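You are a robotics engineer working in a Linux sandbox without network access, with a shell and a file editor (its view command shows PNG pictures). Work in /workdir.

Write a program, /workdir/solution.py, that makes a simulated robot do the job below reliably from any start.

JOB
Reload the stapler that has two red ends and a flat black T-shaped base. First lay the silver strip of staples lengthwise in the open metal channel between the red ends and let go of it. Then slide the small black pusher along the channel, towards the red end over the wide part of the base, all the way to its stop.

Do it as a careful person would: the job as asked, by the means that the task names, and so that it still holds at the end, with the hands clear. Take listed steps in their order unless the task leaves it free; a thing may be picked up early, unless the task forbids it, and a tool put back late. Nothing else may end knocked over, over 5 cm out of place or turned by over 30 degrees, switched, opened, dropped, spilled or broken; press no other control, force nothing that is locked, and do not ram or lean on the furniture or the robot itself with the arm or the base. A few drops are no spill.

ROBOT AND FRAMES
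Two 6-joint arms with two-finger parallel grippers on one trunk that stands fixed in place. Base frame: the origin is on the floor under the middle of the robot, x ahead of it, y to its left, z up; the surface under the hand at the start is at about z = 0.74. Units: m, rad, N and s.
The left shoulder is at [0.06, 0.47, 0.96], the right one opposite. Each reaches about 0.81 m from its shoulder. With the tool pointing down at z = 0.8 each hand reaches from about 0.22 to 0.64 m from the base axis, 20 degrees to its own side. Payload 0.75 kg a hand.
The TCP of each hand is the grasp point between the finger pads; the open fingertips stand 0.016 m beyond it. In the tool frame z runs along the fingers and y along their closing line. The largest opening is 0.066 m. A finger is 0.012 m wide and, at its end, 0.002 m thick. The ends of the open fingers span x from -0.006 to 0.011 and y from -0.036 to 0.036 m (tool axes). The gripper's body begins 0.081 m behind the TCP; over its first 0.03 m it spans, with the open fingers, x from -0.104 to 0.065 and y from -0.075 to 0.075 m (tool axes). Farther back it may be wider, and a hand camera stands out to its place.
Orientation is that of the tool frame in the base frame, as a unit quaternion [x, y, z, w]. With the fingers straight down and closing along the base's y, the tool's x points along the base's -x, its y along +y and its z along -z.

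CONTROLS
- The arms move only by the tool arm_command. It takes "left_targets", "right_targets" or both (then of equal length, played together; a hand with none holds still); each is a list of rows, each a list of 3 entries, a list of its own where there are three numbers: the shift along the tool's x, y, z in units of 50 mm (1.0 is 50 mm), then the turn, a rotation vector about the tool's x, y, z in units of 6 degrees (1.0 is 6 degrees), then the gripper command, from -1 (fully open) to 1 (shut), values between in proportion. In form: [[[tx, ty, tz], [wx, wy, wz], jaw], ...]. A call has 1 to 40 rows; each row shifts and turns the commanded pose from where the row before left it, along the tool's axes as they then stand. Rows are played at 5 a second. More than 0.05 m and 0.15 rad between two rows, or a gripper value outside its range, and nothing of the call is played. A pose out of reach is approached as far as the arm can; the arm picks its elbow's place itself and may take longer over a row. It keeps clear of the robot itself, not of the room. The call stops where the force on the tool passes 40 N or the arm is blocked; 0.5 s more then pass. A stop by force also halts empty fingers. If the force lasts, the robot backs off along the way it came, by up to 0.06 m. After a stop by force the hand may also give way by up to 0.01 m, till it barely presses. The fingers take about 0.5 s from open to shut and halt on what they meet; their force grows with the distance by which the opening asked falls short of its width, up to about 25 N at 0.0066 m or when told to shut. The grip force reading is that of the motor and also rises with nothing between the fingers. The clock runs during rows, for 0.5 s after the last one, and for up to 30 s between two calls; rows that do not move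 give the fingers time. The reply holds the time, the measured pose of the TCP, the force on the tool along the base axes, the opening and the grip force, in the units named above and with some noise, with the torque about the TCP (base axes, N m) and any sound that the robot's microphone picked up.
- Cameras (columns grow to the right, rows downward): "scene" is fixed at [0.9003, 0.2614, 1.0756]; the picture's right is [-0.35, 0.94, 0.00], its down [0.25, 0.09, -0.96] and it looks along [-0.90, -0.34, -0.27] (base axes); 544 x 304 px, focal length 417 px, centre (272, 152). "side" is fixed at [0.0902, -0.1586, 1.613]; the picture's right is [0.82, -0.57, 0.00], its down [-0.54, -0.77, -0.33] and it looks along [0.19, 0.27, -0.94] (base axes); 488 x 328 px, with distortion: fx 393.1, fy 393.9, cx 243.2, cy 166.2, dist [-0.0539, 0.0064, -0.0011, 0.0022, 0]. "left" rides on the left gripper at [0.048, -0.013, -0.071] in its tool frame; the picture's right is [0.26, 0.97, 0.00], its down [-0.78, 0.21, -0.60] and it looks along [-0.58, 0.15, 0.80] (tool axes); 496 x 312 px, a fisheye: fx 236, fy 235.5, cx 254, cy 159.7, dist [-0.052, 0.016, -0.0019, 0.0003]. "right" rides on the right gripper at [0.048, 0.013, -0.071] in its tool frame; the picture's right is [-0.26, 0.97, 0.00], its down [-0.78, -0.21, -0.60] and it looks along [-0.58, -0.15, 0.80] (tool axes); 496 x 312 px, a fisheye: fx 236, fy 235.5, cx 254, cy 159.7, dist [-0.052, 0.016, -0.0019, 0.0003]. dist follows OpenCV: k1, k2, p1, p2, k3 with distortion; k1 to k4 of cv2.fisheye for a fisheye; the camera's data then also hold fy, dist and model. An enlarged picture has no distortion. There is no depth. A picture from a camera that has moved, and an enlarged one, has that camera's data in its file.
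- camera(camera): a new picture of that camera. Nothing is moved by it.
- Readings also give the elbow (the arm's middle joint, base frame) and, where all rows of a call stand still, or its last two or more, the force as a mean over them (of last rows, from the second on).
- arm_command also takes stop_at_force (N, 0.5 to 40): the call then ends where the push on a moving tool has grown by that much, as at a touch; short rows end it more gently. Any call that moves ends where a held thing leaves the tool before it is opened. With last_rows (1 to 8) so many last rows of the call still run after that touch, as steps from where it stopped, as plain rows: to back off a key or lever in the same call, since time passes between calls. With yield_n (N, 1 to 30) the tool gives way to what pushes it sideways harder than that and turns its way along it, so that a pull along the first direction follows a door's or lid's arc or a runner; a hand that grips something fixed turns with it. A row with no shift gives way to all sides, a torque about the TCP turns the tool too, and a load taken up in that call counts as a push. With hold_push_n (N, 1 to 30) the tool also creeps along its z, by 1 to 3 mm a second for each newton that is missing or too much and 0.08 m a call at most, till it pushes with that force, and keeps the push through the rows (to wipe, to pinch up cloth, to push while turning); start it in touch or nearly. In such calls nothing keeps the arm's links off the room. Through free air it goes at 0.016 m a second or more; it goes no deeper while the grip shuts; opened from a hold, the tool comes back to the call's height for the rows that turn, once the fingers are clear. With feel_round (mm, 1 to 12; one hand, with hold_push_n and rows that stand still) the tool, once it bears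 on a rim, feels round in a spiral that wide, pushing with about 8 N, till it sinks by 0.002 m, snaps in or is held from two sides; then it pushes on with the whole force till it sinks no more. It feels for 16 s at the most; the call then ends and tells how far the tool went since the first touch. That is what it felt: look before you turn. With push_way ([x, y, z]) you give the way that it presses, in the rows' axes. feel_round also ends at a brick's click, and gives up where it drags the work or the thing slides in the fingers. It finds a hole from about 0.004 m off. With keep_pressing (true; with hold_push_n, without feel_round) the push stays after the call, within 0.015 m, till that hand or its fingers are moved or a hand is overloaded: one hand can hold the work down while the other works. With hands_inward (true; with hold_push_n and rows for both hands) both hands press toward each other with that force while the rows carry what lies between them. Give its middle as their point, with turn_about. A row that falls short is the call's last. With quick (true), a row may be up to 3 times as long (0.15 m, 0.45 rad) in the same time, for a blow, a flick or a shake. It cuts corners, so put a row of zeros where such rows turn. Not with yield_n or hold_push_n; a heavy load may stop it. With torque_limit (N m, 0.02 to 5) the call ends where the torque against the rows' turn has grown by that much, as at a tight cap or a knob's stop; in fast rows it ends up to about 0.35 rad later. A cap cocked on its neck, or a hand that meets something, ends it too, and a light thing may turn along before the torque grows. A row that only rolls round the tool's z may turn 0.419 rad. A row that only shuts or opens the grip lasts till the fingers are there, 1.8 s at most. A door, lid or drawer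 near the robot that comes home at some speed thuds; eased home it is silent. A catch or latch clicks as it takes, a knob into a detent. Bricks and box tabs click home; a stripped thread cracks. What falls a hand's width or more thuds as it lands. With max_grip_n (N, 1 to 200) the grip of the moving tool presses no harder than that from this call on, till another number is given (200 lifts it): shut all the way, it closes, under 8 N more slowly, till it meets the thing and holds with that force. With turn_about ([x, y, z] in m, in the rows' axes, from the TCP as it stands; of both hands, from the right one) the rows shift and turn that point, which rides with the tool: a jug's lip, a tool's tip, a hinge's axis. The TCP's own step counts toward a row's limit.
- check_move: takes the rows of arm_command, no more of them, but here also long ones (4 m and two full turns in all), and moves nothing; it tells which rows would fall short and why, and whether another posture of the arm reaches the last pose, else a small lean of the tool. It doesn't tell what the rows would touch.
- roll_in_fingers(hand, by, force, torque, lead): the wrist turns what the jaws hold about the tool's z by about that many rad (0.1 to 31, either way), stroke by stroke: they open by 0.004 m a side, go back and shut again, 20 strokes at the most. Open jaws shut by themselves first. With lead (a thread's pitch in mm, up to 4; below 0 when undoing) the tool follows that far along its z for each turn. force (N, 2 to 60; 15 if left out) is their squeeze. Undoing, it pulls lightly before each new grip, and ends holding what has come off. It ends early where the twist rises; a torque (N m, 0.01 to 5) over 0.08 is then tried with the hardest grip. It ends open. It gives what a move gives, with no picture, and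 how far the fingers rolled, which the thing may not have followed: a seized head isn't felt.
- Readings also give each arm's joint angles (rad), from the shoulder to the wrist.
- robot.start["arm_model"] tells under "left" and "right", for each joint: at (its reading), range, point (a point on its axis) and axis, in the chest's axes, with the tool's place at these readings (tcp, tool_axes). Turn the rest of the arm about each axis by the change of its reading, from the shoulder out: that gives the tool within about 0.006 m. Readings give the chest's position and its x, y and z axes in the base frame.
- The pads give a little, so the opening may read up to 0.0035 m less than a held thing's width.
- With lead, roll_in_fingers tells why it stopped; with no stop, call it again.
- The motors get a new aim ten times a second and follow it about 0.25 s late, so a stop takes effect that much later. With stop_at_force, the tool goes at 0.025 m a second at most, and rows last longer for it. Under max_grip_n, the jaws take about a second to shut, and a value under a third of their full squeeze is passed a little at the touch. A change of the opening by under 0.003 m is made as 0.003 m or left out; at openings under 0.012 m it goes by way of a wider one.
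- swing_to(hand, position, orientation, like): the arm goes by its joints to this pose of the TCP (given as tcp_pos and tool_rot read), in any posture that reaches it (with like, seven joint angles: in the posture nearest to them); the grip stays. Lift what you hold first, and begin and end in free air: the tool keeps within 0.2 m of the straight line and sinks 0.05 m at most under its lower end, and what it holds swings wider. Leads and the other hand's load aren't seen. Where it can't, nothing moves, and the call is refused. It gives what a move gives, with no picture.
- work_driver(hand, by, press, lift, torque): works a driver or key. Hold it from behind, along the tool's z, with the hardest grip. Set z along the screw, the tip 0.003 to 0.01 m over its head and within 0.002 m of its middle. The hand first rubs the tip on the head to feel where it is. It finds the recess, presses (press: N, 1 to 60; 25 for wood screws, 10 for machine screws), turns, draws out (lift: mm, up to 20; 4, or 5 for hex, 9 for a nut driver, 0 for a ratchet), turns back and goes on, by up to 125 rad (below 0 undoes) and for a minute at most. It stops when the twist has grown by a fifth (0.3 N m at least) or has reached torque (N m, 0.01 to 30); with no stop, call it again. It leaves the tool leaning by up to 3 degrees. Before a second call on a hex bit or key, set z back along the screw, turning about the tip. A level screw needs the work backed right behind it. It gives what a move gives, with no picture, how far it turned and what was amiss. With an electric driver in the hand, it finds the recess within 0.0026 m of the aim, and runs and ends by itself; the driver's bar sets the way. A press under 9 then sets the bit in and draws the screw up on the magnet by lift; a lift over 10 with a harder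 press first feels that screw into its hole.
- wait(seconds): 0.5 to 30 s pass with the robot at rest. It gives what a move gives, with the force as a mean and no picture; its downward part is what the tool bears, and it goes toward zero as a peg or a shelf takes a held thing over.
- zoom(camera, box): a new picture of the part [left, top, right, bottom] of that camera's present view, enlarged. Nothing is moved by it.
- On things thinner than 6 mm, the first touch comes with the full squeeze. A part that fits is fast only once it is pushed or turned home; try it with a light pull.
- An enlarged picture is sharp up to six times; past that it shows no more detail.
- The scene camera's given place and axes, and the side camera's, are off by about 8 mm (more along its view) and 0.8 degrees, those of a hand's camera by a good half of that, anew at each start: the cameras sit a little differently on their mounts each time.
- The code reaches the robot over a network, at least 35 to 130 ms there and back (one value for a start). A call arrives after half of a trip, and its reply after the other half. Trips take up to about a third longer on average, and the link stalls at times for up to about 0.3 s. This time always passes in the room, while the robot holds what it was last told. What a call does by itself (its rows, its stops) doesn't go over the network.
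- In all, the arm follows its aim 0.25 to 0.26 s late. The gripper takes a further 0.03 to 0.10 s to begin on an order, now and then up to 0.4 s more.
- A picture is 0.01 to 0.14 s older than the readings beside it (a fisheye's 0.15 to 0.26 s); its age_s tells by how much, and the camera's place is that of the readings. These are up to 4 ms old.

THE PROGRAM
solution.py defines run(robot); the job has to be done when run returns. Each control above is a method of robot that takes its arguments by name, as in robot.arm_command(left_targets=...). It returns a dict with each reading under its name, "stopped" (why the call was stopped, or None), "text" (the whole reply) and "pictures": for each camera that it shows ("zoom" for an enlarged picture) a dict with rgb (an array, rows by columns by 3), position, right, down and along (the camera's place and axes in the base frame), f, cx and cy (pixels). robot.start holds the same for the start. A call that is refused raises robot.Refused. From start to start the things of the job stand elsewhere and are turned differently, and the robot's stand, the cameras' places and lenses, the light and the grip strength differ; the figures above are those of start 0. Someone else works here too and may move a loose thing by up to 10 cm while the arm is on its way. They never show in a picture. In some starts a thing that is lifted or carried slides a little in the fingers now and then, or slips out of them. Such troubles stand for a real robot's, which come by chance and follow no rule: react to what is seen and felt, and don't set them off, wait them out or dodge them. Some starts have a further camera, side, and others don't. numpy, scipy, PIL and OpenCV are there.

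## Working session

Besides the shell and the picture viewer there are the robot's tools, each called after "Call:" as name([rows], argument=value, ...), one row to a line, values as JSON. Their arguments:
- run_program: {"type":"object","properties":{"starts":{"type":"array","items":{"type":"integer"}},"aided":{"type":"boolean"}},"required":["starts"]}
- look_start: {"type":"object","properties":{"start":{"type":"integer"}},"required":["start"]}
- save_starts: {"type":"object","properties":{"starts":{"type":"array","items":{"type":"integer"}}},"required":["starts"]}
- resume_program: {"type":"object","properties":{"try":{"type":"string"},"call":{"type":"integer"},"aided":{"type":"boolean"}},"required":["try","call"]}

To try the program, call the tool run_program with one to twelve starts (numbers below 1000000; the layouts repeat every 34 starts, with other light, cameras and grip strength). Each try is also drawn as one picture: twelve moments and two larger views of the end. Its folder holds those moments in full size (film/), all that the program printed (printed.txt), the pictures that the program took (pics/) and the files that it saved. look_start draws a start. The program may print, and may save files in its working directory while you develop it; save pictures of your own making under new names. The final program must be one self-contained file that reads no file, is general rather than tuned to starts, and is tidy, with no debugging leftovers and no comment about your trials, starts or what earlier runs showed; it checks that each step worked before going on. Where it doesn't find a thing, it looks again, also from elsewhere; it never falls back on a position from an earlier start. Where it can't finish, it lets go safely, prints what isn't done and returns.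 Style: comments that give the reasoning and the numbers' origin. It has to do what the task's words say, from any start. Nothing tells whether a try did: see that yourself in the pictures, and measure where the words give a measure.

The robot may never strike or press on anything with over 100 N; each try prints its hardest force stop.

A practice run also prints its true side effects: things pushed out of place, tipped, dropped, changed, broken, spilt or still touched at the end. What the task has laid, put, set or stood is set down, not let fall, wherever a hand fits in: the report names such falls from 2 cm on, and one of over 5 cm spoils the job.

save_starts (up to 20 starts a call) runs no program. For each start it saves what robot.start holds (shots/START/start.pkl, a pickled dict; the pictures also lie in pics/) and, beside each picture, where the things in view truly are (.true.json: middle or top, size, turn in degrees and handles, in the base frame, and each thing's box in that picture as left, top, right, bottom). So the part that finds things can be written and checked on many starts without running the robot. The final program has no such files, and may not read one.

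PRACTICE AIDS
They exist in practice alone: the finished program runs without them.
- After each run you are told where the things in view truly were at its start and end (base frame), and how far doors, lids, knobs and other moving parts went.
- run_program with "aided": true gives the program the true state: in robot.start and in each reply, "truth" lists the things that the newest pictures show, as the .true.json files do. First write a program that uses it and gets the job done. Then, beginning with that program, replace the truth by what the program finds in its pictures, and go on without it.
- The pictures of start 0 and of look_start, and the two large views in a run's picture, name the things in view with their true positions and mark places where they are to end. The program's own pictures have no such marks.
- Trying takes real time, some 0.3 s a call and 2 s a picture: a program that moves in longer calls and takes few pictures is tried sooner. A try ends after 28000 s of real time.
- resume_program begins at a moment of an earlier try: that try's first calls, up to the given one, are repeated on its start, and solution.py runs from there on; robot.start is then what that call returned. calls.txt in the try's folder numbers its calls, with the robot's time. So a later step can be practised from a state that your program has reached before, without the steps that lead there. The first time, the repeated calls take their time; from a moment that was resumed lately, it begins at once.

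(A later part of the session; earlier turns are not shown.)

```bash
cd /workdir; mkdir -p dev; cat > dev/tab.py <<'E'
import json,glob,pickle,numpy as np
for s in range(40):
    d=pickle.load(open(f'shots/{s}/start.pkl','rb'))
    T={}
    for f in glob.glob(f'shots/{s}/pics/*.true.json'):
        for t in json.load(open(f))['things']: T.setdefault(t['name'],t)
    st=T.get('staple strip',{});b=T.get('booklet stapler',{});c=T.get('booklet stapler staple channel',{});p=T.get('booklet stapler staple pusher',{})
    print(s,list(d['pictures']),'strip',st.get('centre'),st.get('size'),st.get('yaw'),'| st',b.get('centre'),b.get('size'),b.get('yaw'),'| ch',c.get('top'),c.get('size'),'| p',p.get('handles'),p.get('shut_open'),p.get('now'))
    print('    ',d['left_tcp_pos'],d['right_tcp_pos'],d['chest position'],d['arm_model']['left']['point'][0], d['pictures']['scene']['position'],d['pictures'].get('side',{}).get('position'),[p['rgb'].shape[:2] for p in d['pictures'].values()],[p.get('model') for p in d['pictures'].values()],[p.get('f') for p in d['pictures'].values()])
E
python3 dev/tab.py
```

```text
0 ['scene', 'right', 'left', 'side'] strip [0.303, 0.213, 0.744] [0.012, 0.1, 0.008] -53.0 | st [0.34, -0.05, 0.765] [0.22, 0.3, 0.05] 180.0 | ch [0.34, -0.08, 0.776] [0.018, 0.12] | p [[0.34, -0.15, 0.805]] [0.0, 0.046] 0.0
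     [0.3445, 0.0832, 1.0285] [0.3799, -0.1729, 0.9661] [0.0002, 0.0001, 0.9599] [0.06, 0.47, -0.048] [0.9003 0.2614 1.0756] [ 0.0902 -0.1586  1.613 ] [(304, 544), (312, 496), (312, 496), (328, 488)] [None, 'fisheye', 'fisheye', 'radial'] [417.4, 236.0, 236.0, 393.1]
1 ['scene', 'right', 'left', 'side'] strip [0.269, 0.252, 0.744] [0.012, 0.1, 0.008] -58.0 | st [0.34, -0.1, 0.765] [0.22, 0.3, 0.05] -180.0 | ch [0.34, -0.13, 0.776] [0.018, 0.12] | p [[0.34, -0.2, 0.805]] [0.0, 0.046] 0.0
     [0.3962, 0.1338, 0.9652] [0.4037, -0.323, 1.071] [0.0, 0.0001, 0.96] [0.06, 0.47, -0.048] [1.2599 0.3739 1.2989] [ 0.1642 -0.1174  1.7398] [(304, 544), (312, 496), (312, 496), (328, 488)] [None, 'fisheye', 'fisheye', 'radial'] [417.6, 236.0, 236.0, 383.1]
2 ['scene', 'right', 'left', 'side'] strip [0.398, 0.315, 0.744] [0.012, 0.1, 0.008] 175.0 | st [0.39, -0.05, 0.765] [0.22, 0.3, 0.05] 180.0 | ch [0.39, -0.08, 0.776] [0.018, 0.12] | p [[0.39, -0.15, 0.805]] [0.0, 0.046] 0.0
     [0.3387, 0.105, 1.0326] [0.3351, -0.1139, 0.9761] [0.0, 0.0, 0.96] [0.06, 0.47, -0.048] [0.9577 0.3222 1.2133] [0.0183 0.1201 1.6483] [(304, 544), (312, 496), (312, 496), (328, 488)] [None, 'fisheye', 'fisheye', 'radial'] [417.6, 236.0, 236.0, 414.9]
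3 ['scene', 'right', 'left', 'side'] strip [0.358, 0.228, 0.744] [0.012, 0.1, 0.008] -141.0 | st [0.39, -0.05, 0.765] [0.22, 0.3, 0.05] 180.0 | ch [0.39, -0.08, 0.776] [0.018, 0.12] | p [[0.39, -0.15, 0.805]] [0.0, 0.046] 0.0
     [0.2708, 0.1038, 1.067] [0.3774, -0.1803, 0.9618] [-0.0, -0.0001, 0.96] [0.06, 0.47, -0.0481] [0.9181 0.2375 1.2136] [ 0.0369 -0.0101  1.6347] [(304, 544), (312, 496), (312, 496), (328, 488)] [None, 'fisheye', 'fisheye', 'radial'] [417.6, 236.0, 236.0, 414.9]
4 ['scene', 'right', 'left', 'side'] strip [0.261, 0.152, 0.744] [0.012, 0.1, 0.008] 129.0 | st [0.34, -0.1, 0.765] [0.22, 0.3, 0.05] 180.0 | ch [0.34, -0.13, 0.776] [0.018, 0.12] | p [[0.34, -0.2, 0.805]] [0.0, 0.046] 0.0
     [0.3532, 0.0336, 1.0342] [0.4506, -0.3867, 1.0222] [-0.0, 0.0, 0.9601] [0.06, 0.47, -0.0481] [ 0.1951 -0.8589  1.2039] [0.0199 0.1294 1.6787] [(304, 544), (312, 496), (312, 496), (328, 488)] [None, 'fisheye', 'fisheye', 'radial'] [417.6, 236.0, 236.0, 280.0]
5 ['scene', 'right', 'left', 'side'] strip [0.321, 0.395, 0.744] [0.012, 0.1, 0.008] -173.0 | st [0.34, 0.0, 0.765] [0.22, 0.3, 0.05] 180.0 | ch [0.34, -0.03, 0.776] [0.018, 0.12] | p [[0.34, -0.1, 0.805]] [0.0, 0.046] 0.0
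     [0.4372, 0.3169, 0.993] [0.2778, -0.0829, 1.0577] [0.0001, -0.0002, 0.9601] [0.06, 0.47, -0.048] [ 0.9145 -0.2266  1.1438] [0.3222 0.117  1.702 ] [(304, 544), (312, 496), (312, 496), (328, 488)] [None, 'fisheye', 'fisheye', 'radial'] [417.6, 236.0, 236.0, 414.9]
6 ['scene', 'right', 'left', 'side'] strip [0.289, 0.188, 0.744] [0.012, 0.1, 0.008] -95.0 | st [0.34, 0.0, 0.765] [0.22, 0.3, 0.05] -180.0 | ch [0.34, -0.03, 0.776] [0.018, 0.12] | p [[0.34, -0.1, 0.805]] [0.0, 0.046] 0.0
     [0.2763, 0.0899, 1.065] [0.273, -0.0975, 1.0642] [0.0003, -0.0001, 0.9602] [0.06, 0.47, -0.048] [0.7696 0.4225 1.0853] [-1.0000e-04  2.1740e-01  1.5744e+00] [(304, 544), (312, 496), (312, 496), (328, 488)] [None, 'fisheye', 'fisheye', 'radial'] [391.6, 236.0, 236.0, 391.9]
7 ['scene', 'right', 'left', 'side'] strip [0.316, 0.316, 0.744] [0.012, 0.1, 0.008] -86.0 | st [0.34, -0.05, 0.765] [0.22, 0.3, 0.05] -180.0 | ch [0.34, -0.08, 0.776] [0.018, 0.12] | p [[0.34, -0.15, 0.805]] [0.0, 0.046] 0.0
     [0.3252, 0.1403, 0.9967] [0.3269, -0.1371, 1.0049] [-0.0002, 0.0001, 0.9601] [0.06, 0.47, -0.048] [0.933  0.0833 1.1938] [-0.1988  0.1517  1.9521] [(304, 544), (312, 496), (312, 496), (328, 488)] [None, 'fisheye', 'fisheye', 'radial'] [417.6, 236.0, 236.0, 414.9]
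8 ['scene', 'right', 'left', 'side'] strip [0.322, 0.113, 0.744] [0.012, 0.1, 0.008] -118.0 | st [0.34, -0.1, 0.765] [0.22, 0.3, 0.05] -180.0 | ch [0.34, -0.13, 0.776] [0.018, 0.12] | p [[0.34, -0.2, 0.805]] [0.0, 0.046] 0.0
     [0.3455, 0.0759, 0.9634] [0.4256, -0.3779, 0.965] [-0.0, -0.0001, 0.9599] [0.06, 0.47, -0.048] [0.9746 0.0636 1.1423] [ 0.1903 -0.1113  1.6871] [(304, 544), (312, 496), (312, 496), (328, 488)] [None, 'fisheye', 'fisheye', 'radial'] [417.6, 236.0, 236.0, 409.6]
9 ['scene', 'right', 'left', 'side'] strip [0.238, 0.239, 0.744] [0.012, 0.1, 0.008] -16.0 | st [0.34, -0.05, 0.765] [0.22, 0.3, 0.05] 180.0 | ch [0.34, -0.08, 0.776] [0.018, 0.12] | p [[0.34, -0.15, 0.805]] [0.0, 0.046] 0.0
     [0.3335, 0.1186, 0.9785] [0.376, -0.183, 0.9945] [0.0001, 0.0, 0.9598] [0.06, 0.47, -0.0481] [0.8462 0.3473 1.1231] [-0.0632 -0.162   1.9716] [(304, 544), (312, 496), (312, 496), (328, 488)] [None, 'fisheye', 'fisheye', 'radial'] [417.6, 236.0, 236.0, 414.9]
10 ['scene', 'right', 'left', 'side'] strip [0.28, 0.271, 0.744] [0.012, 0.1, 0.008] -24.0 | st [0.34, -0.05, 0.765] [0.22, 0.3, 0.05] 180.0 | ch [0.34, -0.08, 0.776] [0.018, 0.12] | p [[0.34, -0.15, 0.805]] [0.0, 0.046] 0.0
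     [0.3786, 0.1762, 0.9665] [0.3279, -0.1342, 1.0493] [-0.0002, 0.0002, 0.96] [0.06, 0.47, -0.0481] [0.5866 0.6952 1.1047] [0.0372 0.287  1.6116] [(304, 544), (312, 496), (312, 496), (328, 488)] [None, 'fisheye', 'fisheye', 'radial'] [404.7, 236.0, 236.0, 317.2]
11 ['scene', 'right', 'left', 'side'] strip [0.243, 0.253, 0.744] [0.012, 0.1, 0.008] -57.0 | st [0.34, -0.05, 0.765] [0.22, 0.3, 0.05] 180.0 | ch [0.34, -0.08, 0.776] [0.018, 0.12] | p [[0.34, -0.15, 0.805]] [0.0, 0.046] 0.0
     [0.3365, 0.1089, 0.9853] [0.3618, -0.2097, 1.0108] [0.0001, -0.0002, 0.9601] [0.06, 0.47, -0.0481] [0.5591 0.6736 1.0946] [0.1153 0.0414 1.6764] [(304, 544), (312, 496), (312, 496), (328, 488)] [None, 'fisheye', 'fisheye', 'radial'] [385.3, 236.0, 236.0, 414.9]
12 ['scene', 'right', 'left', 'side'] strip [0.282, 0.282, 0.744] [0.012, 0.1, 0.008] 0.0 | st [0.34, -0.05, 0.765] [0.22, 0.3, 0.05] 180.0 | ch [0.34, -0.08, 0.776] [0.018, 0.12] | p [[0.34, -0.15, 0.805]] [0.0, 0.046] 0.0
     [0.333, 0.1205, 1.0412] [0.3215, -0.149, 1.0649] [0.0001, 0.0001, 0.96] [0.06, 0.47, -0.0481] [0.6641 0.6626 1.048 ] [ 0.0607 -0.1083  1.6322] [(304, 544), (312, 496), (312, 496), (328, 488)] [None, 'fisheye', 'fisheye', 'radial'] [403.9, 236.0, 236.0, 359.2]
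13 ['scene', 'right', 'left', 'side'] strip [0.384, 0.292, 0.744] [0.012, 0.1, 0.008] 92.0 | st [0.39, -0.05, 0.765] [0.22, 0.3, 0.05] 180.0 | ch [0.39, -0.08, 0.776] [0.018, 0.12] | p [[0.39, -0.15, 0.805]] [0.0, 0.046] 0.0
     [0.2702, 0.107, 1.0689] [0.3339, -0.1183, 1.0301] [-0.0001, 0.0002, 0.9599] [0.06, 0.47, -0.0481] [0.9019 0.434  1.1658] [ 0.536  -0.044   1.6199] [(304, 544), (312, 496), (312, 496), (328, 488)] [None, 'fisheye', 'fisheye', 'radial'] [392.0, 236.0, 236.0, 414.9]
14 ['scene', 'right', 'left', 'side'] strip [0.226, 0.273, 0.744] [0.012, 0.1, 0.008] -58.0 | st [0.34, -0.05, 0.765] [0.22, 0.3, 0.05] -180.0 | ch [0.34, -0.08, 0.776] [0.018, 0.12] | p [[0.34, -0.15, 0.805]] [0.0, 0.046] 0.0
     [0.3394, 0.1021, 0.9933] [0.3575, -0.2164, 1.0349] [-0.0001, 0.0002, 0.9602] [0.06, 0.47, -0.048] [ 0.8594 -0.2481  1.1531] [ 0.196  -0.0282  1.6972] [(304, 544), (312, 496), (312, 496), (328, 488)] [None, 'fisheye', 'fisheye', 'radial'] [417.6, 236.0, 236.0, 325.2]
15 ['scene', 'right', 'left', 'side'] strip [0.541, 0.251, 0.744] [0.012, 0.1, 0.008] -155.0 | st [0.417, -0.064, 0.765] [0.22, 0.3, 0.05] 135.0 | ch [0.396, -0.085, 0.776] [0.018, 0.12] | p [[0.346, -0.134, 0.805]] [0.0, 0.046] 0.0
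     [0.3266, 0.1374, 1.0489] [0.4349, -0.2647, 0.9719] [-0.0, -0.0, 0.96] [0.06, 0.47, -0.0481] [1.0744 0.3149 1.129 ] [0.5695 0.018  1.6779] [(304, 544), (312, 496), (312, 496), (328, 488)] [None, 'fisheye', 'fisheye', 'radial'] [385.8, 236.0, 236.0, 414.9]
16 ['scene', 'right', 'left', 'side'] strip [0.399, 0.274, 0.744] [0.012, 0.1, 0.008] -26.0 | st [0.39, -0.05, 0.765] [0.22, 0.3, 0.05] 180.0 | ch [0.39, -0.08, 0.776] [0.018, 0.12] | p [[0.39, -0.15, 0.805]] [0.0, 0.046] 0.0
     [0.3231, 0.146, 1.0038] [0.3325, -0.1216, 1.0405] [-0.0002, -0.0, 0.96] [0.06, 0.47, -0.048] [0.9359 0.404  1.1463] [0.3685 0.2868 1.6451] [(304, 544), (312, 496), (312, 496), (328, 488)] [None, 'fisheye', 'fisheye', 'radial'] [400.9, 236.0, 236.0, 338.6]
17 ['scene', 'right', 'left', 'side'] strip [0.313, 0.26, 0.744] [0.012, 0.1, 0.008] -89.0 | st [0.34, -0.05, 0.765] [0.22, 0.3, 0.05] 180.0 | ch [0.34, -0.08, 0.776] [0.018, 0.12] | p [[0.34, -0.15, 0.805]] [0.0, 0.046] 0.0
     [0.2789, 0.0792, 1.0524] [0.3712, -0.1932, 1.0223] [0.0001, 0.0, 0.96] [0.06, 0.47, -0.0481] [0.9425 0.1601 1.1054] [0.257  0.0798 1.673 ] [(304, 544), (312, 496), (312, 496), (328, 488)] [None, 'fisheye', 'fisheye', 'radial'] [417.6, 236.0, 236.0, 394.2]
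18 ['scene', 'right', 'left', 'side'] strip [0.33, 0.362, 0.744] [0.012, 0.1, 0.008] -18.0 | st [0.39, 0.0, 0.765] [0.22, 0.3, 0.05] -180.0 | ch [0.39, -0.03, 0.776] [0.018, 0.12] | p [[0.39, -0.1, 0.805]] [0.0, 0.046] 0.0
     [0.371, 0.1936, 1.0304] [0.3366, -0.1111, 1.0149] [0.0002, 0.0001, 0.96] [0.06, 0.47, -0.048] [0.9179 0.457  1.1318] [0.0759 0.1387 1.677 ] [(304, 544), (312, 496), (312, 496), (328, 488)] [None, 'fisheye', 'fisheye', 'radial'] [417.6, 236.0, 236.0, 396.7]
19 ['scene', 'right', 'left', 'side'] strip [0.341, 0.176, 0.744] [0.012, 0.1, 0.008] -8.0 | st [0.39, -0.05, 0.765] [0.22, 0.3, 0.05] 180.0 | ch [0.39, -0.08, 0.776] [0.018, 0.12] | p [[0.39, -0.15, 0.805]] [0.0, 0.046] 0.0
     [0.341, 0.0931, 1.0175] [0.3693, -0.1962, 0.9758] [0.0, -0.0002, 0.9601] [0.06, 0.47, -0.048] [0.8589 0.281  1.2063] [ 0.0794 -0.1055  1.6143] [(304, 544), (312, 496), (312, 496), (328, 488)] [None, 'fisheye', 'fisheye', 'radial'] [417.6, 236.0, 236.0, 414.9]
20 ['scene', 'right', 'left', 'side'] strip [0.248, 0.189, 0.744] [0.012, 0.1, 0.008] 24.0 | st [0.34, -0.05, 0.765] [0.22, 0.3, 0.05] 180.0 | ch [0.34, -0.08, 0.776] [0.018, 0.12] | p [[0.34, -0.15, 0.805]] [0.0, 0.046] 0.0
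     [0.3286, 0.1324, 1.0359] [0.4265, -0.2871, 0.9756] [-0.0001, 0.0001, 0.96] [0.06, 0.47, -0.048] [0.9444 0.2038 1.0809] [0.1787 0.1843 1.6694] [(304, 544), (312, 496), (312, 496), (328, 488)] [None, 'fisheye', 'fisheye', 'radial'] [417.6, 236.0, 236.0, 359.3]
21 ['scene', 'right', 'left', 'side'] strip [0.233, 0.187, 0.744] [0.012, 0.1, 0.008] -64.0 | st [0.34, -0.05, 0.765] [0.22, 0.3, 0.05] 180.0 | ch [0.34, -0.08, 0.776] [0.018, 0.12] | p [[0.34, -0.15, 0.805]] [0.0, 0.046] 0.0
     [0.3476, 0.0703, 1.0053] [0.3215, -0.1486, 1.0408] [-0.0, 0.0001, 0.9598] [0.06, 0.47, -0.0481] [0.8829 0.0858 1.0319] [0.1652 0.093  1.6404] [(304, 544), (312, 496), (312, 496), (328, 488)] [None, 'fisheye', 'fisheye', 'radial'] [417.6, 236.0, 236.0, 384.0]
22 ['scene', 'right', 'left', 'side'] strip [0.282, 0.279, 0.744] [0.012, 0.1, 0.008] 177.0 | st [0.34, -0.05, 0.765] [0.22, 0.3, 0.05] 180.0 | ch [0.34, -0.08, 0.776] [0.018, 0.12] | p [[0.34, -0.15, 0.805]] [0.0, 0.046] 0.0
     [0.3199, 0.1525, 1.0161] [0.2723, -0.1004, 1.0669] [-0.0001, -0.0001, 0.9599] [0.06, 0.47, -0.0481] [ 0.9171 -0.0353  1.0788] [0.0245 0.1293 1.6507] [(304, 544), (312, 496), (312, 496), (328, 488)] [None, 'fisheye', 'fisheye', 'radial'] [417.6, 236.0, 236.0, 413.5]
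23 ['scene', 'right', 'left', 'side'] strip [0.33, 0.273, 0.744] [0.012, 0.1, 0.008] 99.0 | st [0.34, -0.05, 0.765] [0.22, 0.3, 0.05] 180.0 | ch [0.34, -0.08, 0.776] [0.018, 0.12] | p [[0.34, -0.15, 0.805]] [0.0, 0.046] 0.0
     [0.3258, 0.14, 1.0618] [0.3254, -0.1393, 1.0216] [-0.0, 0.0002, 0.9601] [0.06, 0.47, -0.0481] [ 0.5195 -0.5847  1.1532] [ 0.0164 -0.1443  1.6047] [(304, 544), (312, 496), (312, 496), (328, 488)] [None, 'fisheye', 'fisheye', 'radial'] [417.6, 236.0, 236.0, 358.7]
24 ['scene', 'right', 'left', 'side'] strip [0.588, 0.258, 0.744] [0.012, 0.1, 0.008] -142.0 | st [0.417, -0.064, 0.765] [0.22, 0.3, 0.05] 135.0 | ch [0.396, -0.085, 0.776] [0.018, 0.12] | p [[0.346, -0.134, 0.805]] [0.0, 0.046] 0.0
     [0.336, 0.7076, 1.0384] [0.3274, -0.1355, 1.037] [0.0, 0.0, 0.9601] [0.06, 0.47, -0.0481] [1.2019 0.2741 1.124 ] [0.1529 0.2568 1.8509] [(304, 544), (312, 496), (312, 496), (328, 488)] [None, 'fisheye', 'fisheye', 'radial'] [417.6, 236.0, 236.0, 360.3]
25 ['scene', 'right', 'left', 'side'] strip [0.251, 0.153, 0.744] [0.012, 0.1, 0.008] -15.0 | st [0.34, -0.1, 0.765] [0.22, 0.3, 0.05] -180.0 | ch [0.34, -0.13, 0.776] [0.018, 0.12] | p [[0.34, -0.2, 0.805]] [0.0, 0.046] 0.0
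     [0.3508, 0.0483, 0.99] [0.4289, -0.3489, 0.9949] [-0.0, -0.0001, 0.9601] [0.06, 0.47, -0.048] [0.7088 0.4721 1.238 ] [-0.1628  0.1222  1.9813] [(304, 544), (312, 496), (312, 496), (328, 488)] [None, 'fisheye', 'fisheye', 'radial'] [417.6, 236.0, 236.0, 414.9]
26 ['scene', 'right', 'left', 'side'] strip [0.283, 0.321, 0.744] [0.012, 0.1, 0.008] 88.0 | st [0.34, -0.05, 0.765] [0.22, 0.3, 0.05] 180.0 | ch [0.34, -0.08, 0.776] [0.018, 0.12] | p [[0.34, -0.15, 0.805]] [0.0, 0.046] 0.0
     [0.3697, 0.1936, 0.9624] [0.3252, -0.1402, 1.0348] [0.0001, -0.0001, 0.9599] [0.06, 0.47, -0.0481] [ 0.8354 -0.262   1.1597] [ 0.0828 -0.166   1.6256] [(304, 544), (312, 496), (312, 496), (328, 488)] [None, 'fisheye', 'fisheye', 'radial'] [417.6, 236.0, 236.0, 333.1]
27 ['scene', 'right', 'left', 'side'] strip [0.308, 0.325, 0.744] [0.012, 0.1, 0.008] -56.0 | st [0.34, 0.0, 0.765] [0.22, 0.3, 0.05] -180.0 | ch [0.34, -0.03, 0.776] [0.018, 0.12] | p [[0.34, -0.1, 0.805]] [0.0, 0.046] 0.0
     [0.3144, 0.1637, 1.0401] [0.3299, -0.1279, 0.9851] [0.0001, -0.0, 0.9601] [0.06, 0.47, -0.0481] [0.9571 0.1648 1.0862] [ 0.075  -0.0134  1.665 ] [(304, 544), (312, 496), (312, 496), (328, 488)] [None, 'fisheye', 'fisheye', 'radial'] [417.6, 236.0, 236.0, 414.9]
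28 ['scene', 'right', 'left', 'side'] strip [0.319, 0.222, 0.744] [0.012, 0.1, 0.008] -41.0 | st [0.34, -0.05, 0.765] [0.22, 0.3, 0.05] 180.0 | ch [0.34, -0.08, 0.776] [0.018, 0.12] | p [[0.34, -0.15, 0.805]] [0.0, 0.046] 0.0
     [0.3861, 0.1607, 0.9693] [0.3486, -0.2311, 1.0308] [-0.0001, 0.0, 0.9598] [0.06, 0.47, -0.0481] [ 0.1052 -0.7156  1.1034] [ 0.1866 -0.2358  1.6362] [(304, 544), (312, 496), (312, 496), (328, 488)] [None, 'fisheye', 'fisheye', 'radial'] [417.6, 236.0, 236.0, 414.9]
29 ['scene', 'right', 'left', 'side'] strip [0.287, 0.176, 0.744] [0.012, 0.1, 0.008] 179.0 | st [0.34, -0.05, 0.765] [0.22, 0.3, 0.05] -180.0 | ch [0.34, -0.08, 0.776] [0.018, 0.12] | p [[0.34, -0.15, 0.805]] [0.0, 0.046] 0.0
     [0.2743, 0.0942, 1.061] [0.3911, -0.2285, 1.0108] [-0.0001, -0.0, 0.96] [0.06, 0.47, -0.0481] [0.9134 0.1704 1.1067] [-0.0114 -0.195   1.5982] [(304, 544), (312, 496), (312, 496), (328, 488)] [None, 'fisheye', 'fisheye', 'radial'] [417.6, 236.0, 236.0, 414.9]
30 ['scene', 'right', 'left', 'side'] strip [0.328, 0.194, 0.744] [0.012, 0.1, 0.008] 25.0 | st [0.34, -0.1, 0.765] [0.22, 0.3, 0.05] 180.0 | ch [0.34, -0.13, 0.776] [0.018, 0.12] | p [[0.34, -0.2, 0.805]] [0.0, 0.046] 0.0
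     [0.3527, 0.0331, 1.0134] [0.384, -0.3209, 1.0522] [0.0001, 0.0001, 0.96] [0.06, 0.47, -0.048] [ 0.1929 -0.7735  1.1994] [ 0.1046 -0.1568  1.6841] [(304, 544), (312, 496), (312, 496), (328, 488)] [None, 'fisheye', 'fisheye', 'radial'] [417.6, 236.0, 236.0, 396.0]
31 ['scene', 'right', 'left', 'side'] strip [0.297, 0.214, 0.744] [0.012, 0.1, 0.008] 89.0 | st [0.34, -0.05, 0.765] [0.22, 0.3, 0.05] 180.0 | ch [0.34, -0.08, 0.776] [0.018, 0.12] | p [[0.34, -0.15, 0.805]] [0.0, 0.046] 0.0
     [0.3433, 0.0856, 1.0042] [0.3611, -0.2106, 1.0573] [-0.0002, -0.0, 0.9602] [0.06, 0.47, -0.0481] [0.5634 0.6424 1.0754] [ 0.1358 -0.1549  1.6369] [(304, 544), (312, 496), (312, 496), (328, 488)] [None, 'fisheye', 'fisheye', 'radial'] [384.8, 236.0, 236.0, 394.8]
32 ['scene', 'right', 'left', 'side'] strip [0.489, 0.216, 0.744] [0.012, 0.1, 0.008] 16.0 | st [0.417, -0.064, 0.765] [0.22, 0.3, 0.05] 135.0 | ch [0.396, -0.085, 0.776] [0.018, 0.12] | p [[0.346, -0.134, 0.805]] [0.0, 0.046] 0.0
     [0.332, 0.1248, 1.0235] [0.3693, -0.1961, 1.0005] [-0.0001, -0.0002, 0.9601] [0.06, 0.47, -0.048] [ 1.0596 -0.0276  1.1102] [0.5638 0.074  1.6381] [(304, 544), (312, 496), (312, 496), (328, 488)] [None, 'fisheye', 'fisheye', 'radial'] [417.6, 236.0, 236.0, 362.2]
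33 ['scene', 'right', 'left', 'side'] strip [0.317, 0.186, 0.744] [0.012, 0.1, 0.008] -136.0 | st [0.34, -0.05, 0.765] [0.22, 0.3, 0.05] -180.0 | ch [0.34, -0.08, 0.776] [0.018, 0.12] | p [[0.34, -0.15, 0.805]] [0.0, 0.046] 0.0
     [0.3896, 0.1501, 0.9716] [0.4191, -0.2505, 0.9807] [-0.0001, 0.0001, 0.96] [0.06, 0.47, -0.048] [0.9397 0.064  1.1874] [ 0.1541 -0.0137  1.6611] [(304, 544), (312, 496), (312, 496), (328, 488)] [None, 'fisheye', 'fisheye', 'radial'] [417.6, 236.0, 236.0, 414.9]
34 ['scene', 'right', 'left', 'side'] strip [0.303, 0.213, 0.744] [0.012, 0.1, 0.008] -53.0 | st [0.34, -0.05, 0.765] [0.22, 0.3, 0.05] 180.0 | ch [0.34, -0.08, 0.776] [0.018, 0.12] | p [[0.34, -0.15, 0.805]] [0.0, 0.046] 0.0
     [0.3268, 0.1386, 1.0572] [0.3236, -0.1434, 0.9942] [-0.0002, -0.0002, 0.9601] [0.06, 0.47, -0.048] [0.9132 0.0101 1.102 ] [0.0466 0.1928 1.6212] [(304, 544), (312, 496), (312, 496), (328, 488)] [None, 'fisheye', 'fisheye', 'radial'] [417.6, 236.0, 236.0, 354.8]
35 ['scene', 'right', 'left', 'side'] strip [0.269, 0.252, 0.744] [0.012, 0.1, 0.008] -58.0 | st [0.34, -0.1, 0.765] [0.22, 0.3, 0.05] 180.0 | ch [0.34, -0.13, 0.776] [0.018, 0.12] | p [[0.34, -0.2, 0.805]] [0.0, 0.046] 0.0
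     [0.2843, 0.0597, 1.0498] [0.3696, -0.2785, 0.9916] [-0.0001, 0.0001, 0.96] [0.06, 0.47, -0.048] [0.582  0.645  1.1557] [ 0.0026 -0.1239  1.6668] [(304, 544), (312, 496), (312, 496), (328, 488)] [None, 'fisheye', 'fisheye', 'radial'] [368.6, 236.0, 236.0, 395.4]
36 ['scene', 'right', 'left', 'side'] strip [0.398, 0.315, 0.744] [0.012, 0.1, 0.008] 175.0 | st [0.39, -0.05, 0.765] [0.22, 0.3, 0.05] 180.0 | ch [0.39, -0.08, 0.776] [0.018, 0.12] | p [[0.39, -0.15, 0.805]] [0.0, 0.046] 0.0
     [0.3823, 0.1697, 0.9933] [0.3696, -0.1964, 1.0288] [-0.0001, 0.0, 0.96] [0.06, 0.47, -0.0481] [ 0.8456 -0.4096  1.1508] [ 0.1314 -0.1978  1.6407] [(304, 544), (312, 496), (312, 496), (328, 488)] [None, 'fisheye', 'fisheye', 'radial'] [417.6, 236.0, 236.0, 414.9]
37 ['scene', 'right', 'left', 'side'] strip [0.358, 0.228, 0.744] [0.012, 0.1, 0.008] -141.0 | st [0.39, -0.05, 0.765] [0.22, 0.3, 0.05] 180.0 | ch [0.39, -0.08, 0.776] [0.018, 0.12] | p [[0.39, -0.15, 0.805]] [0.0, 0.046] 0.0
     [0.3373, 0.107, 1.0021] [0.3795, -0.1762, 0.9679] [-0.0001, 0.0001, 0.9599] [0.06, 0.47, -0.0481] [ 0.9658 -0.0548  1.1347] [-0.0194  0.1015  1.6137] [(304, 544), (312, 496), (312, 496), (328, 488)] [None, 'fisheye', 'fisheye', 'radial'] [417.6, 236.0, 236.0, 414.9]
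38 ['scene', 'right', 'left', 'side'] strip [0.261, 0.152, 0.744] [0.012, 0.1, 0.008] 129.0 | st [0.34, -0.1, 0.765] [0.22, 0.3, 0.05] 180.0 | ch [0.34, -0.13, 0.776] [0.018, 0.12] | p [[0.34, -0.2, 0.805]] [0.0, 0.046] 0.0
     [0.3516, 0.0474, 1.0126] [0.4104, -0.2639, 1.0216] [-0.0002, -0.0001, 0.96] [0.06, 0.47, -0.0481] [ 0.2322 -0.7756  1.0715] [ 0.2637 -0.1313  1.6706] [(304, 544), (312, 496), (312, 496), (328, 488)] [None, 'fisheye', 'fisheye', 'radial'] [417.6, 236.0, 236.0, 336.1]
39 ['scene', 'right', 'left', 'side'] strip [0.321, 0.395, 0.744] [0.012, 0.1, 0.008] -173.0 | st [0.34, 0.0, 0.765] [0.22, 0.3, 0.05] 180.0 | ch [0.34, -0.03, 0.776] [0.018, 0.12] | p [[0.34, -0.1, 0.805]] [0.0, 0.046] 0.0
     [0.4233, 0.2508, 1.0126] [0.2788, -0.0795, 1.0441] [0.0001, 0.0001, 0.9602] [0.06, 0.47, -0.048] [ 0.7524 -0.4286  1.0858] [0.2218 0.4286 1.6535] [(304, 544), (312, 496), (312, 496), (328, 488)] [None, 'fisheye', 'fisheye', 'radial'] [417.6, 236.0, 236.0, 322.9]
```

```bash
cd /workdir; cat > dev/mont.py <<'E'
import sys,pickle,numpy as np,cv2
cam=sys.argv[1]; ss=eval(sys.argv[2]); out=sys.argv[3]; nc=int(sys.argv[4]) if len(sys.argv)>4 else 3
ims=[]
for s in ss:
    d=pickle.load(open(f'shots/{s}/start.pkl','rb'))
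    im=d['pictures'][cam]['rgb'][:,:,::-1].copy()
    cv2.putText(im,str(s),(5,20),0,0.7,(0,255,255),2)
    ims.append(im)
while len(ims)%nc: ims.append(ims[0]*0)
cv2.imwrite(out,np.vstack([np.hstack(ims[i:i+nc]) for i in range(0,len(ims),nc)]))
E
python3 dev/mont.py side "range(0,16)" dev/m1.png 4;python3 dev/mont.py scene "range(0,12)" dev/m2.png 3
```

```text
(no output)
```

View /workdir/dev/m1.png

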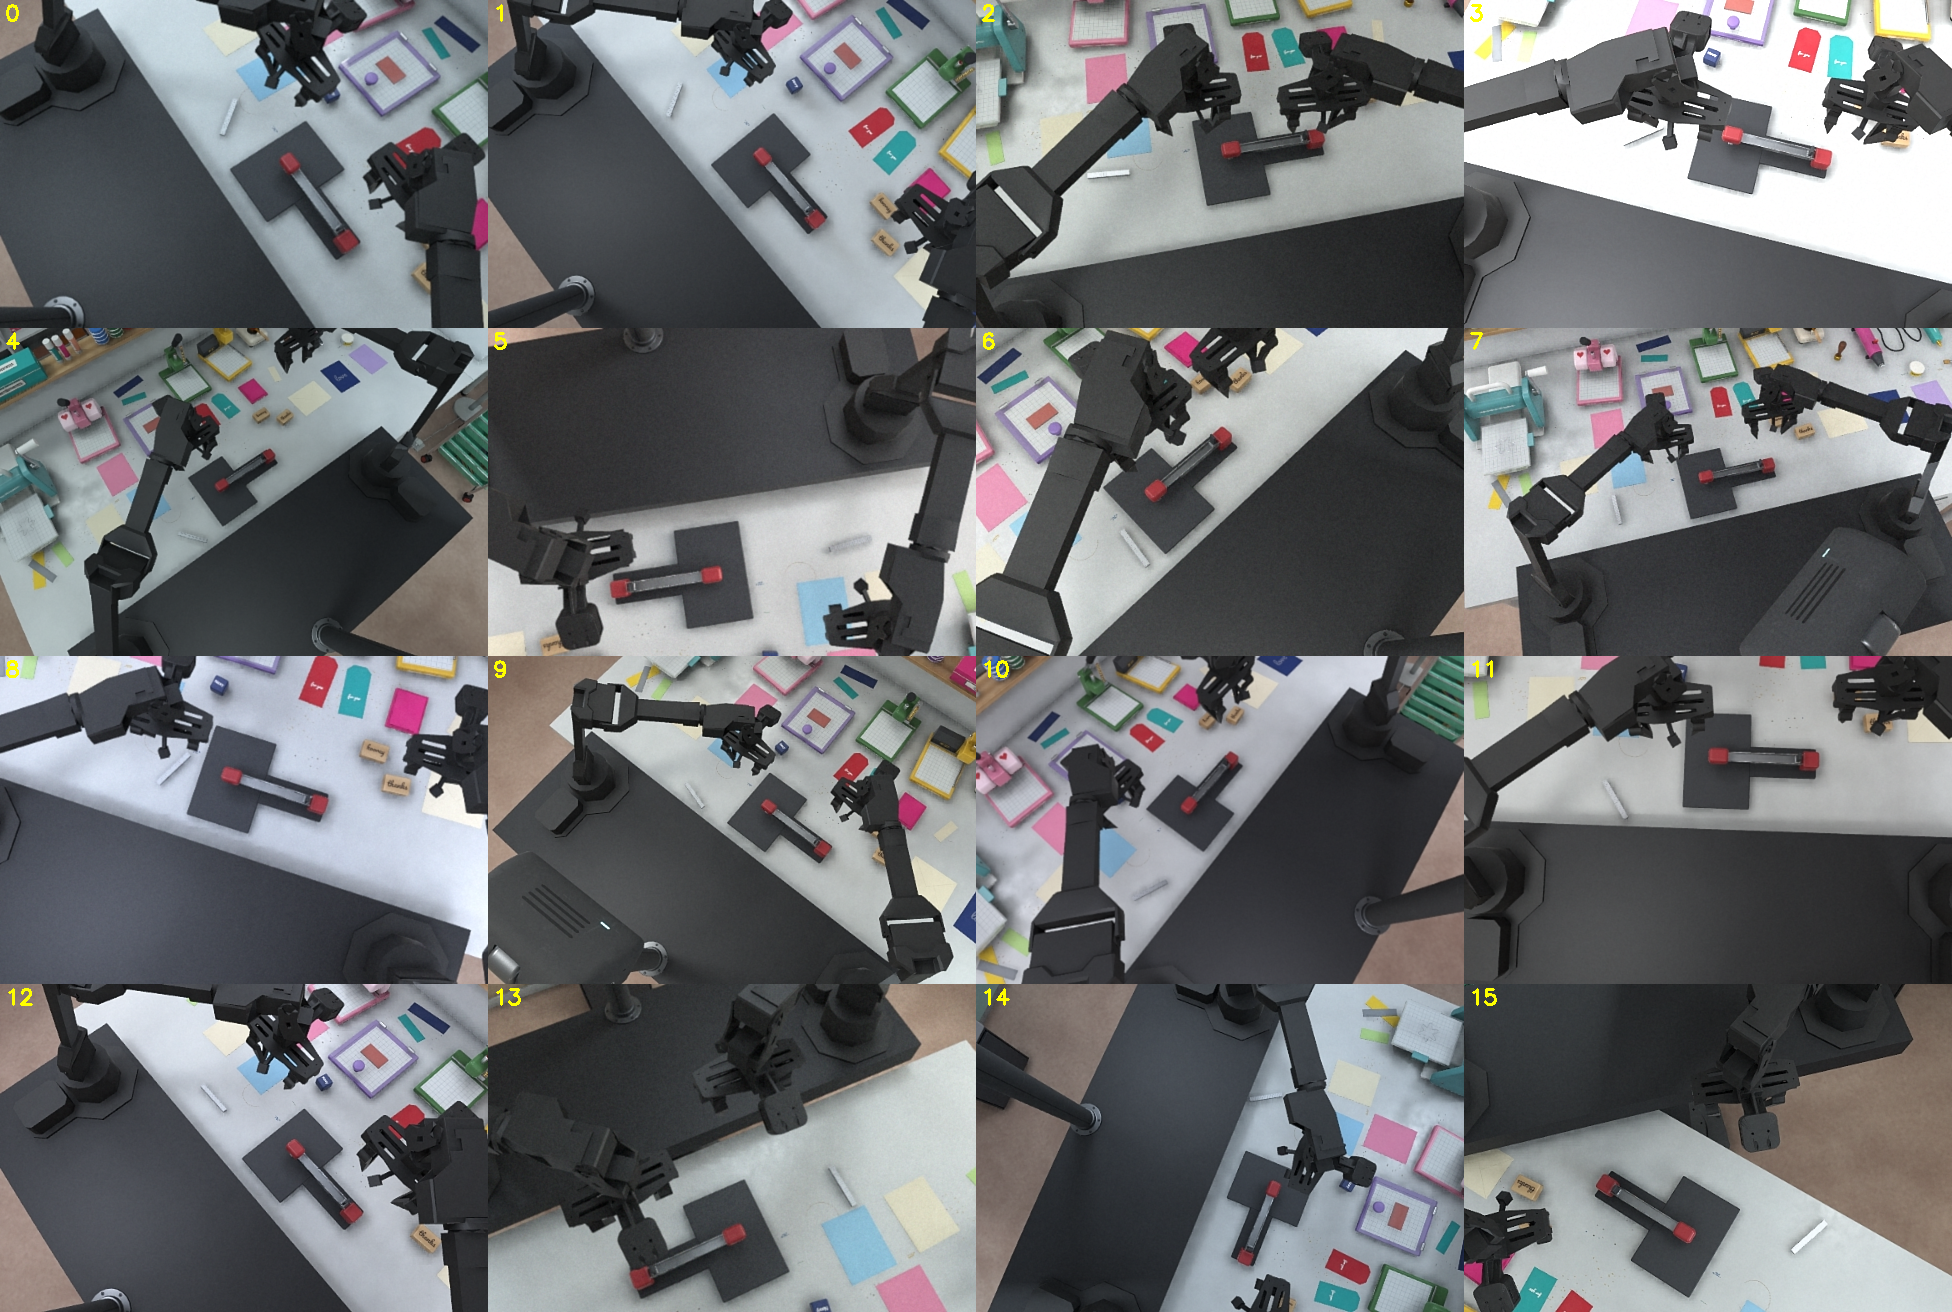

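View /workdir/dev/m2.png

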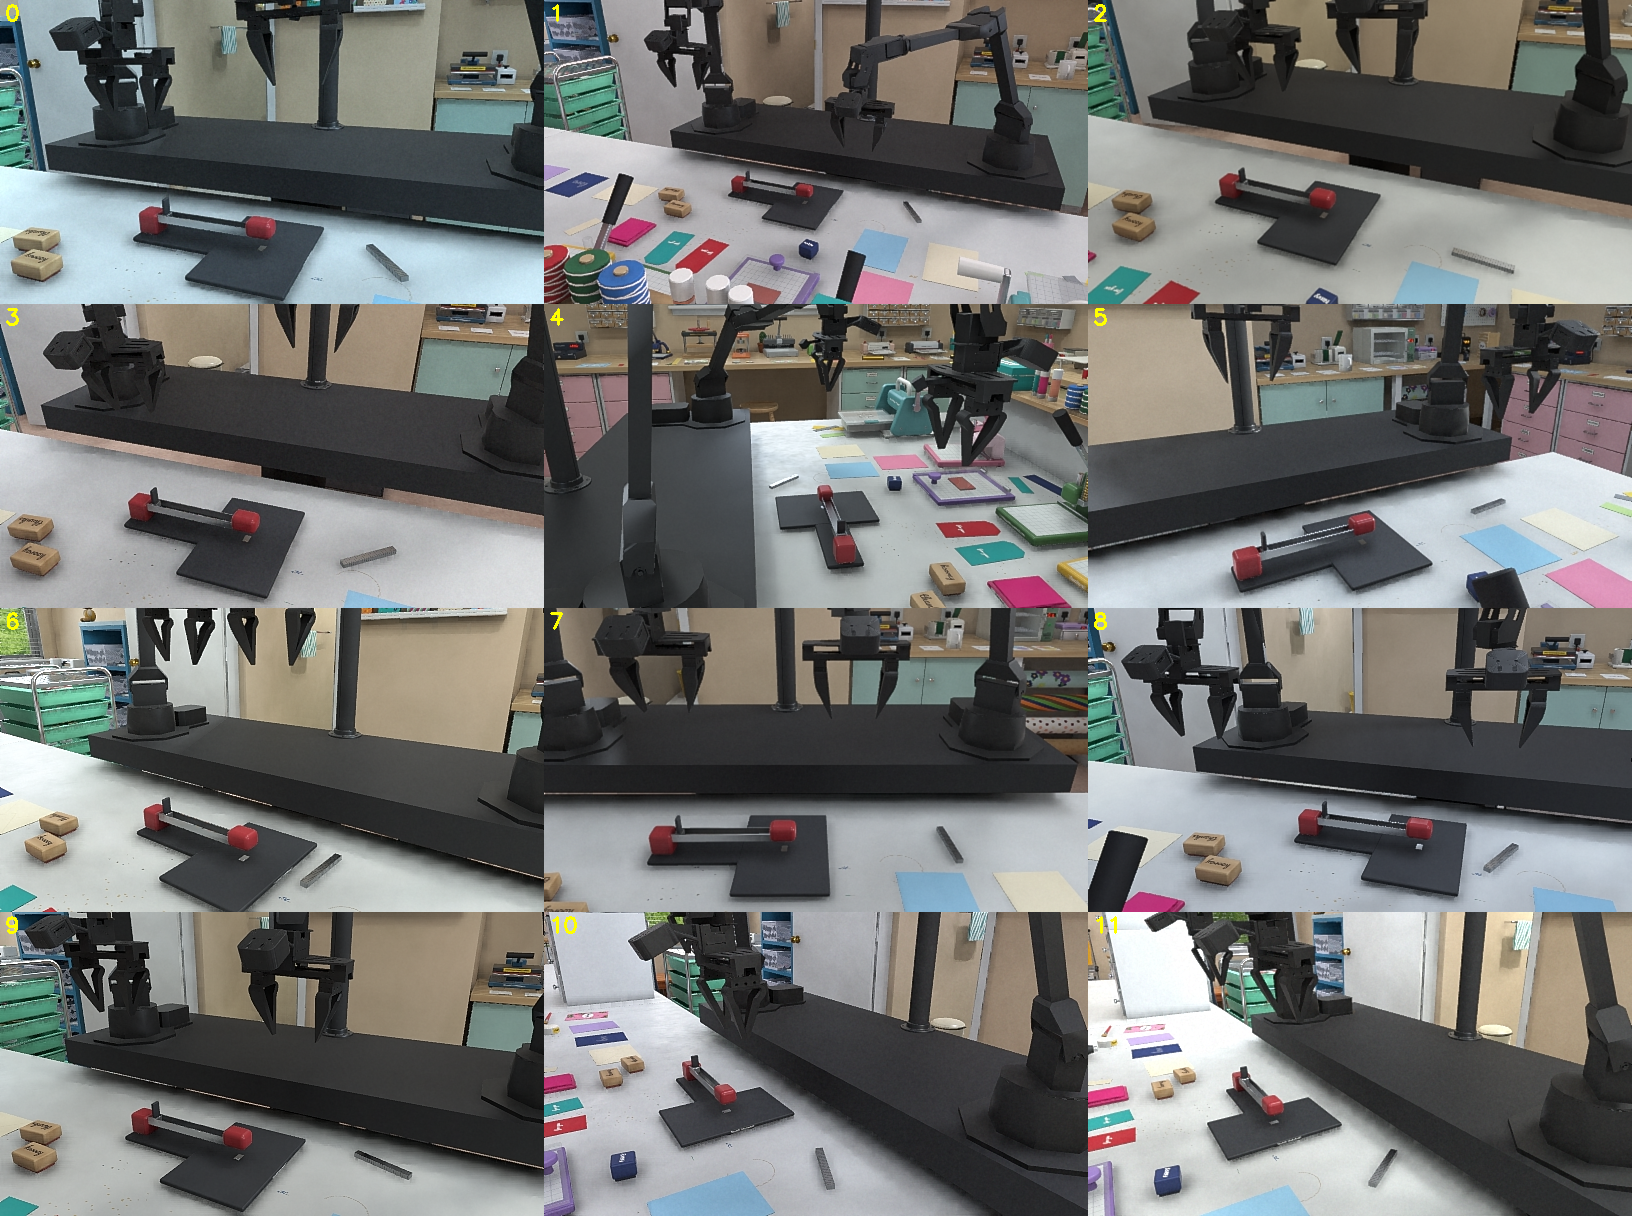

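```bash
cd /workdir; python3 dev/mont.py side "range(16,36)" dev/m1.png 4;python3 dev/mont.py scene "range(12,36)" dev/m2.png 4; python3 dev/mont.py left "range(0,9)" dev/m3.png 3
```

```text
(no output)
```

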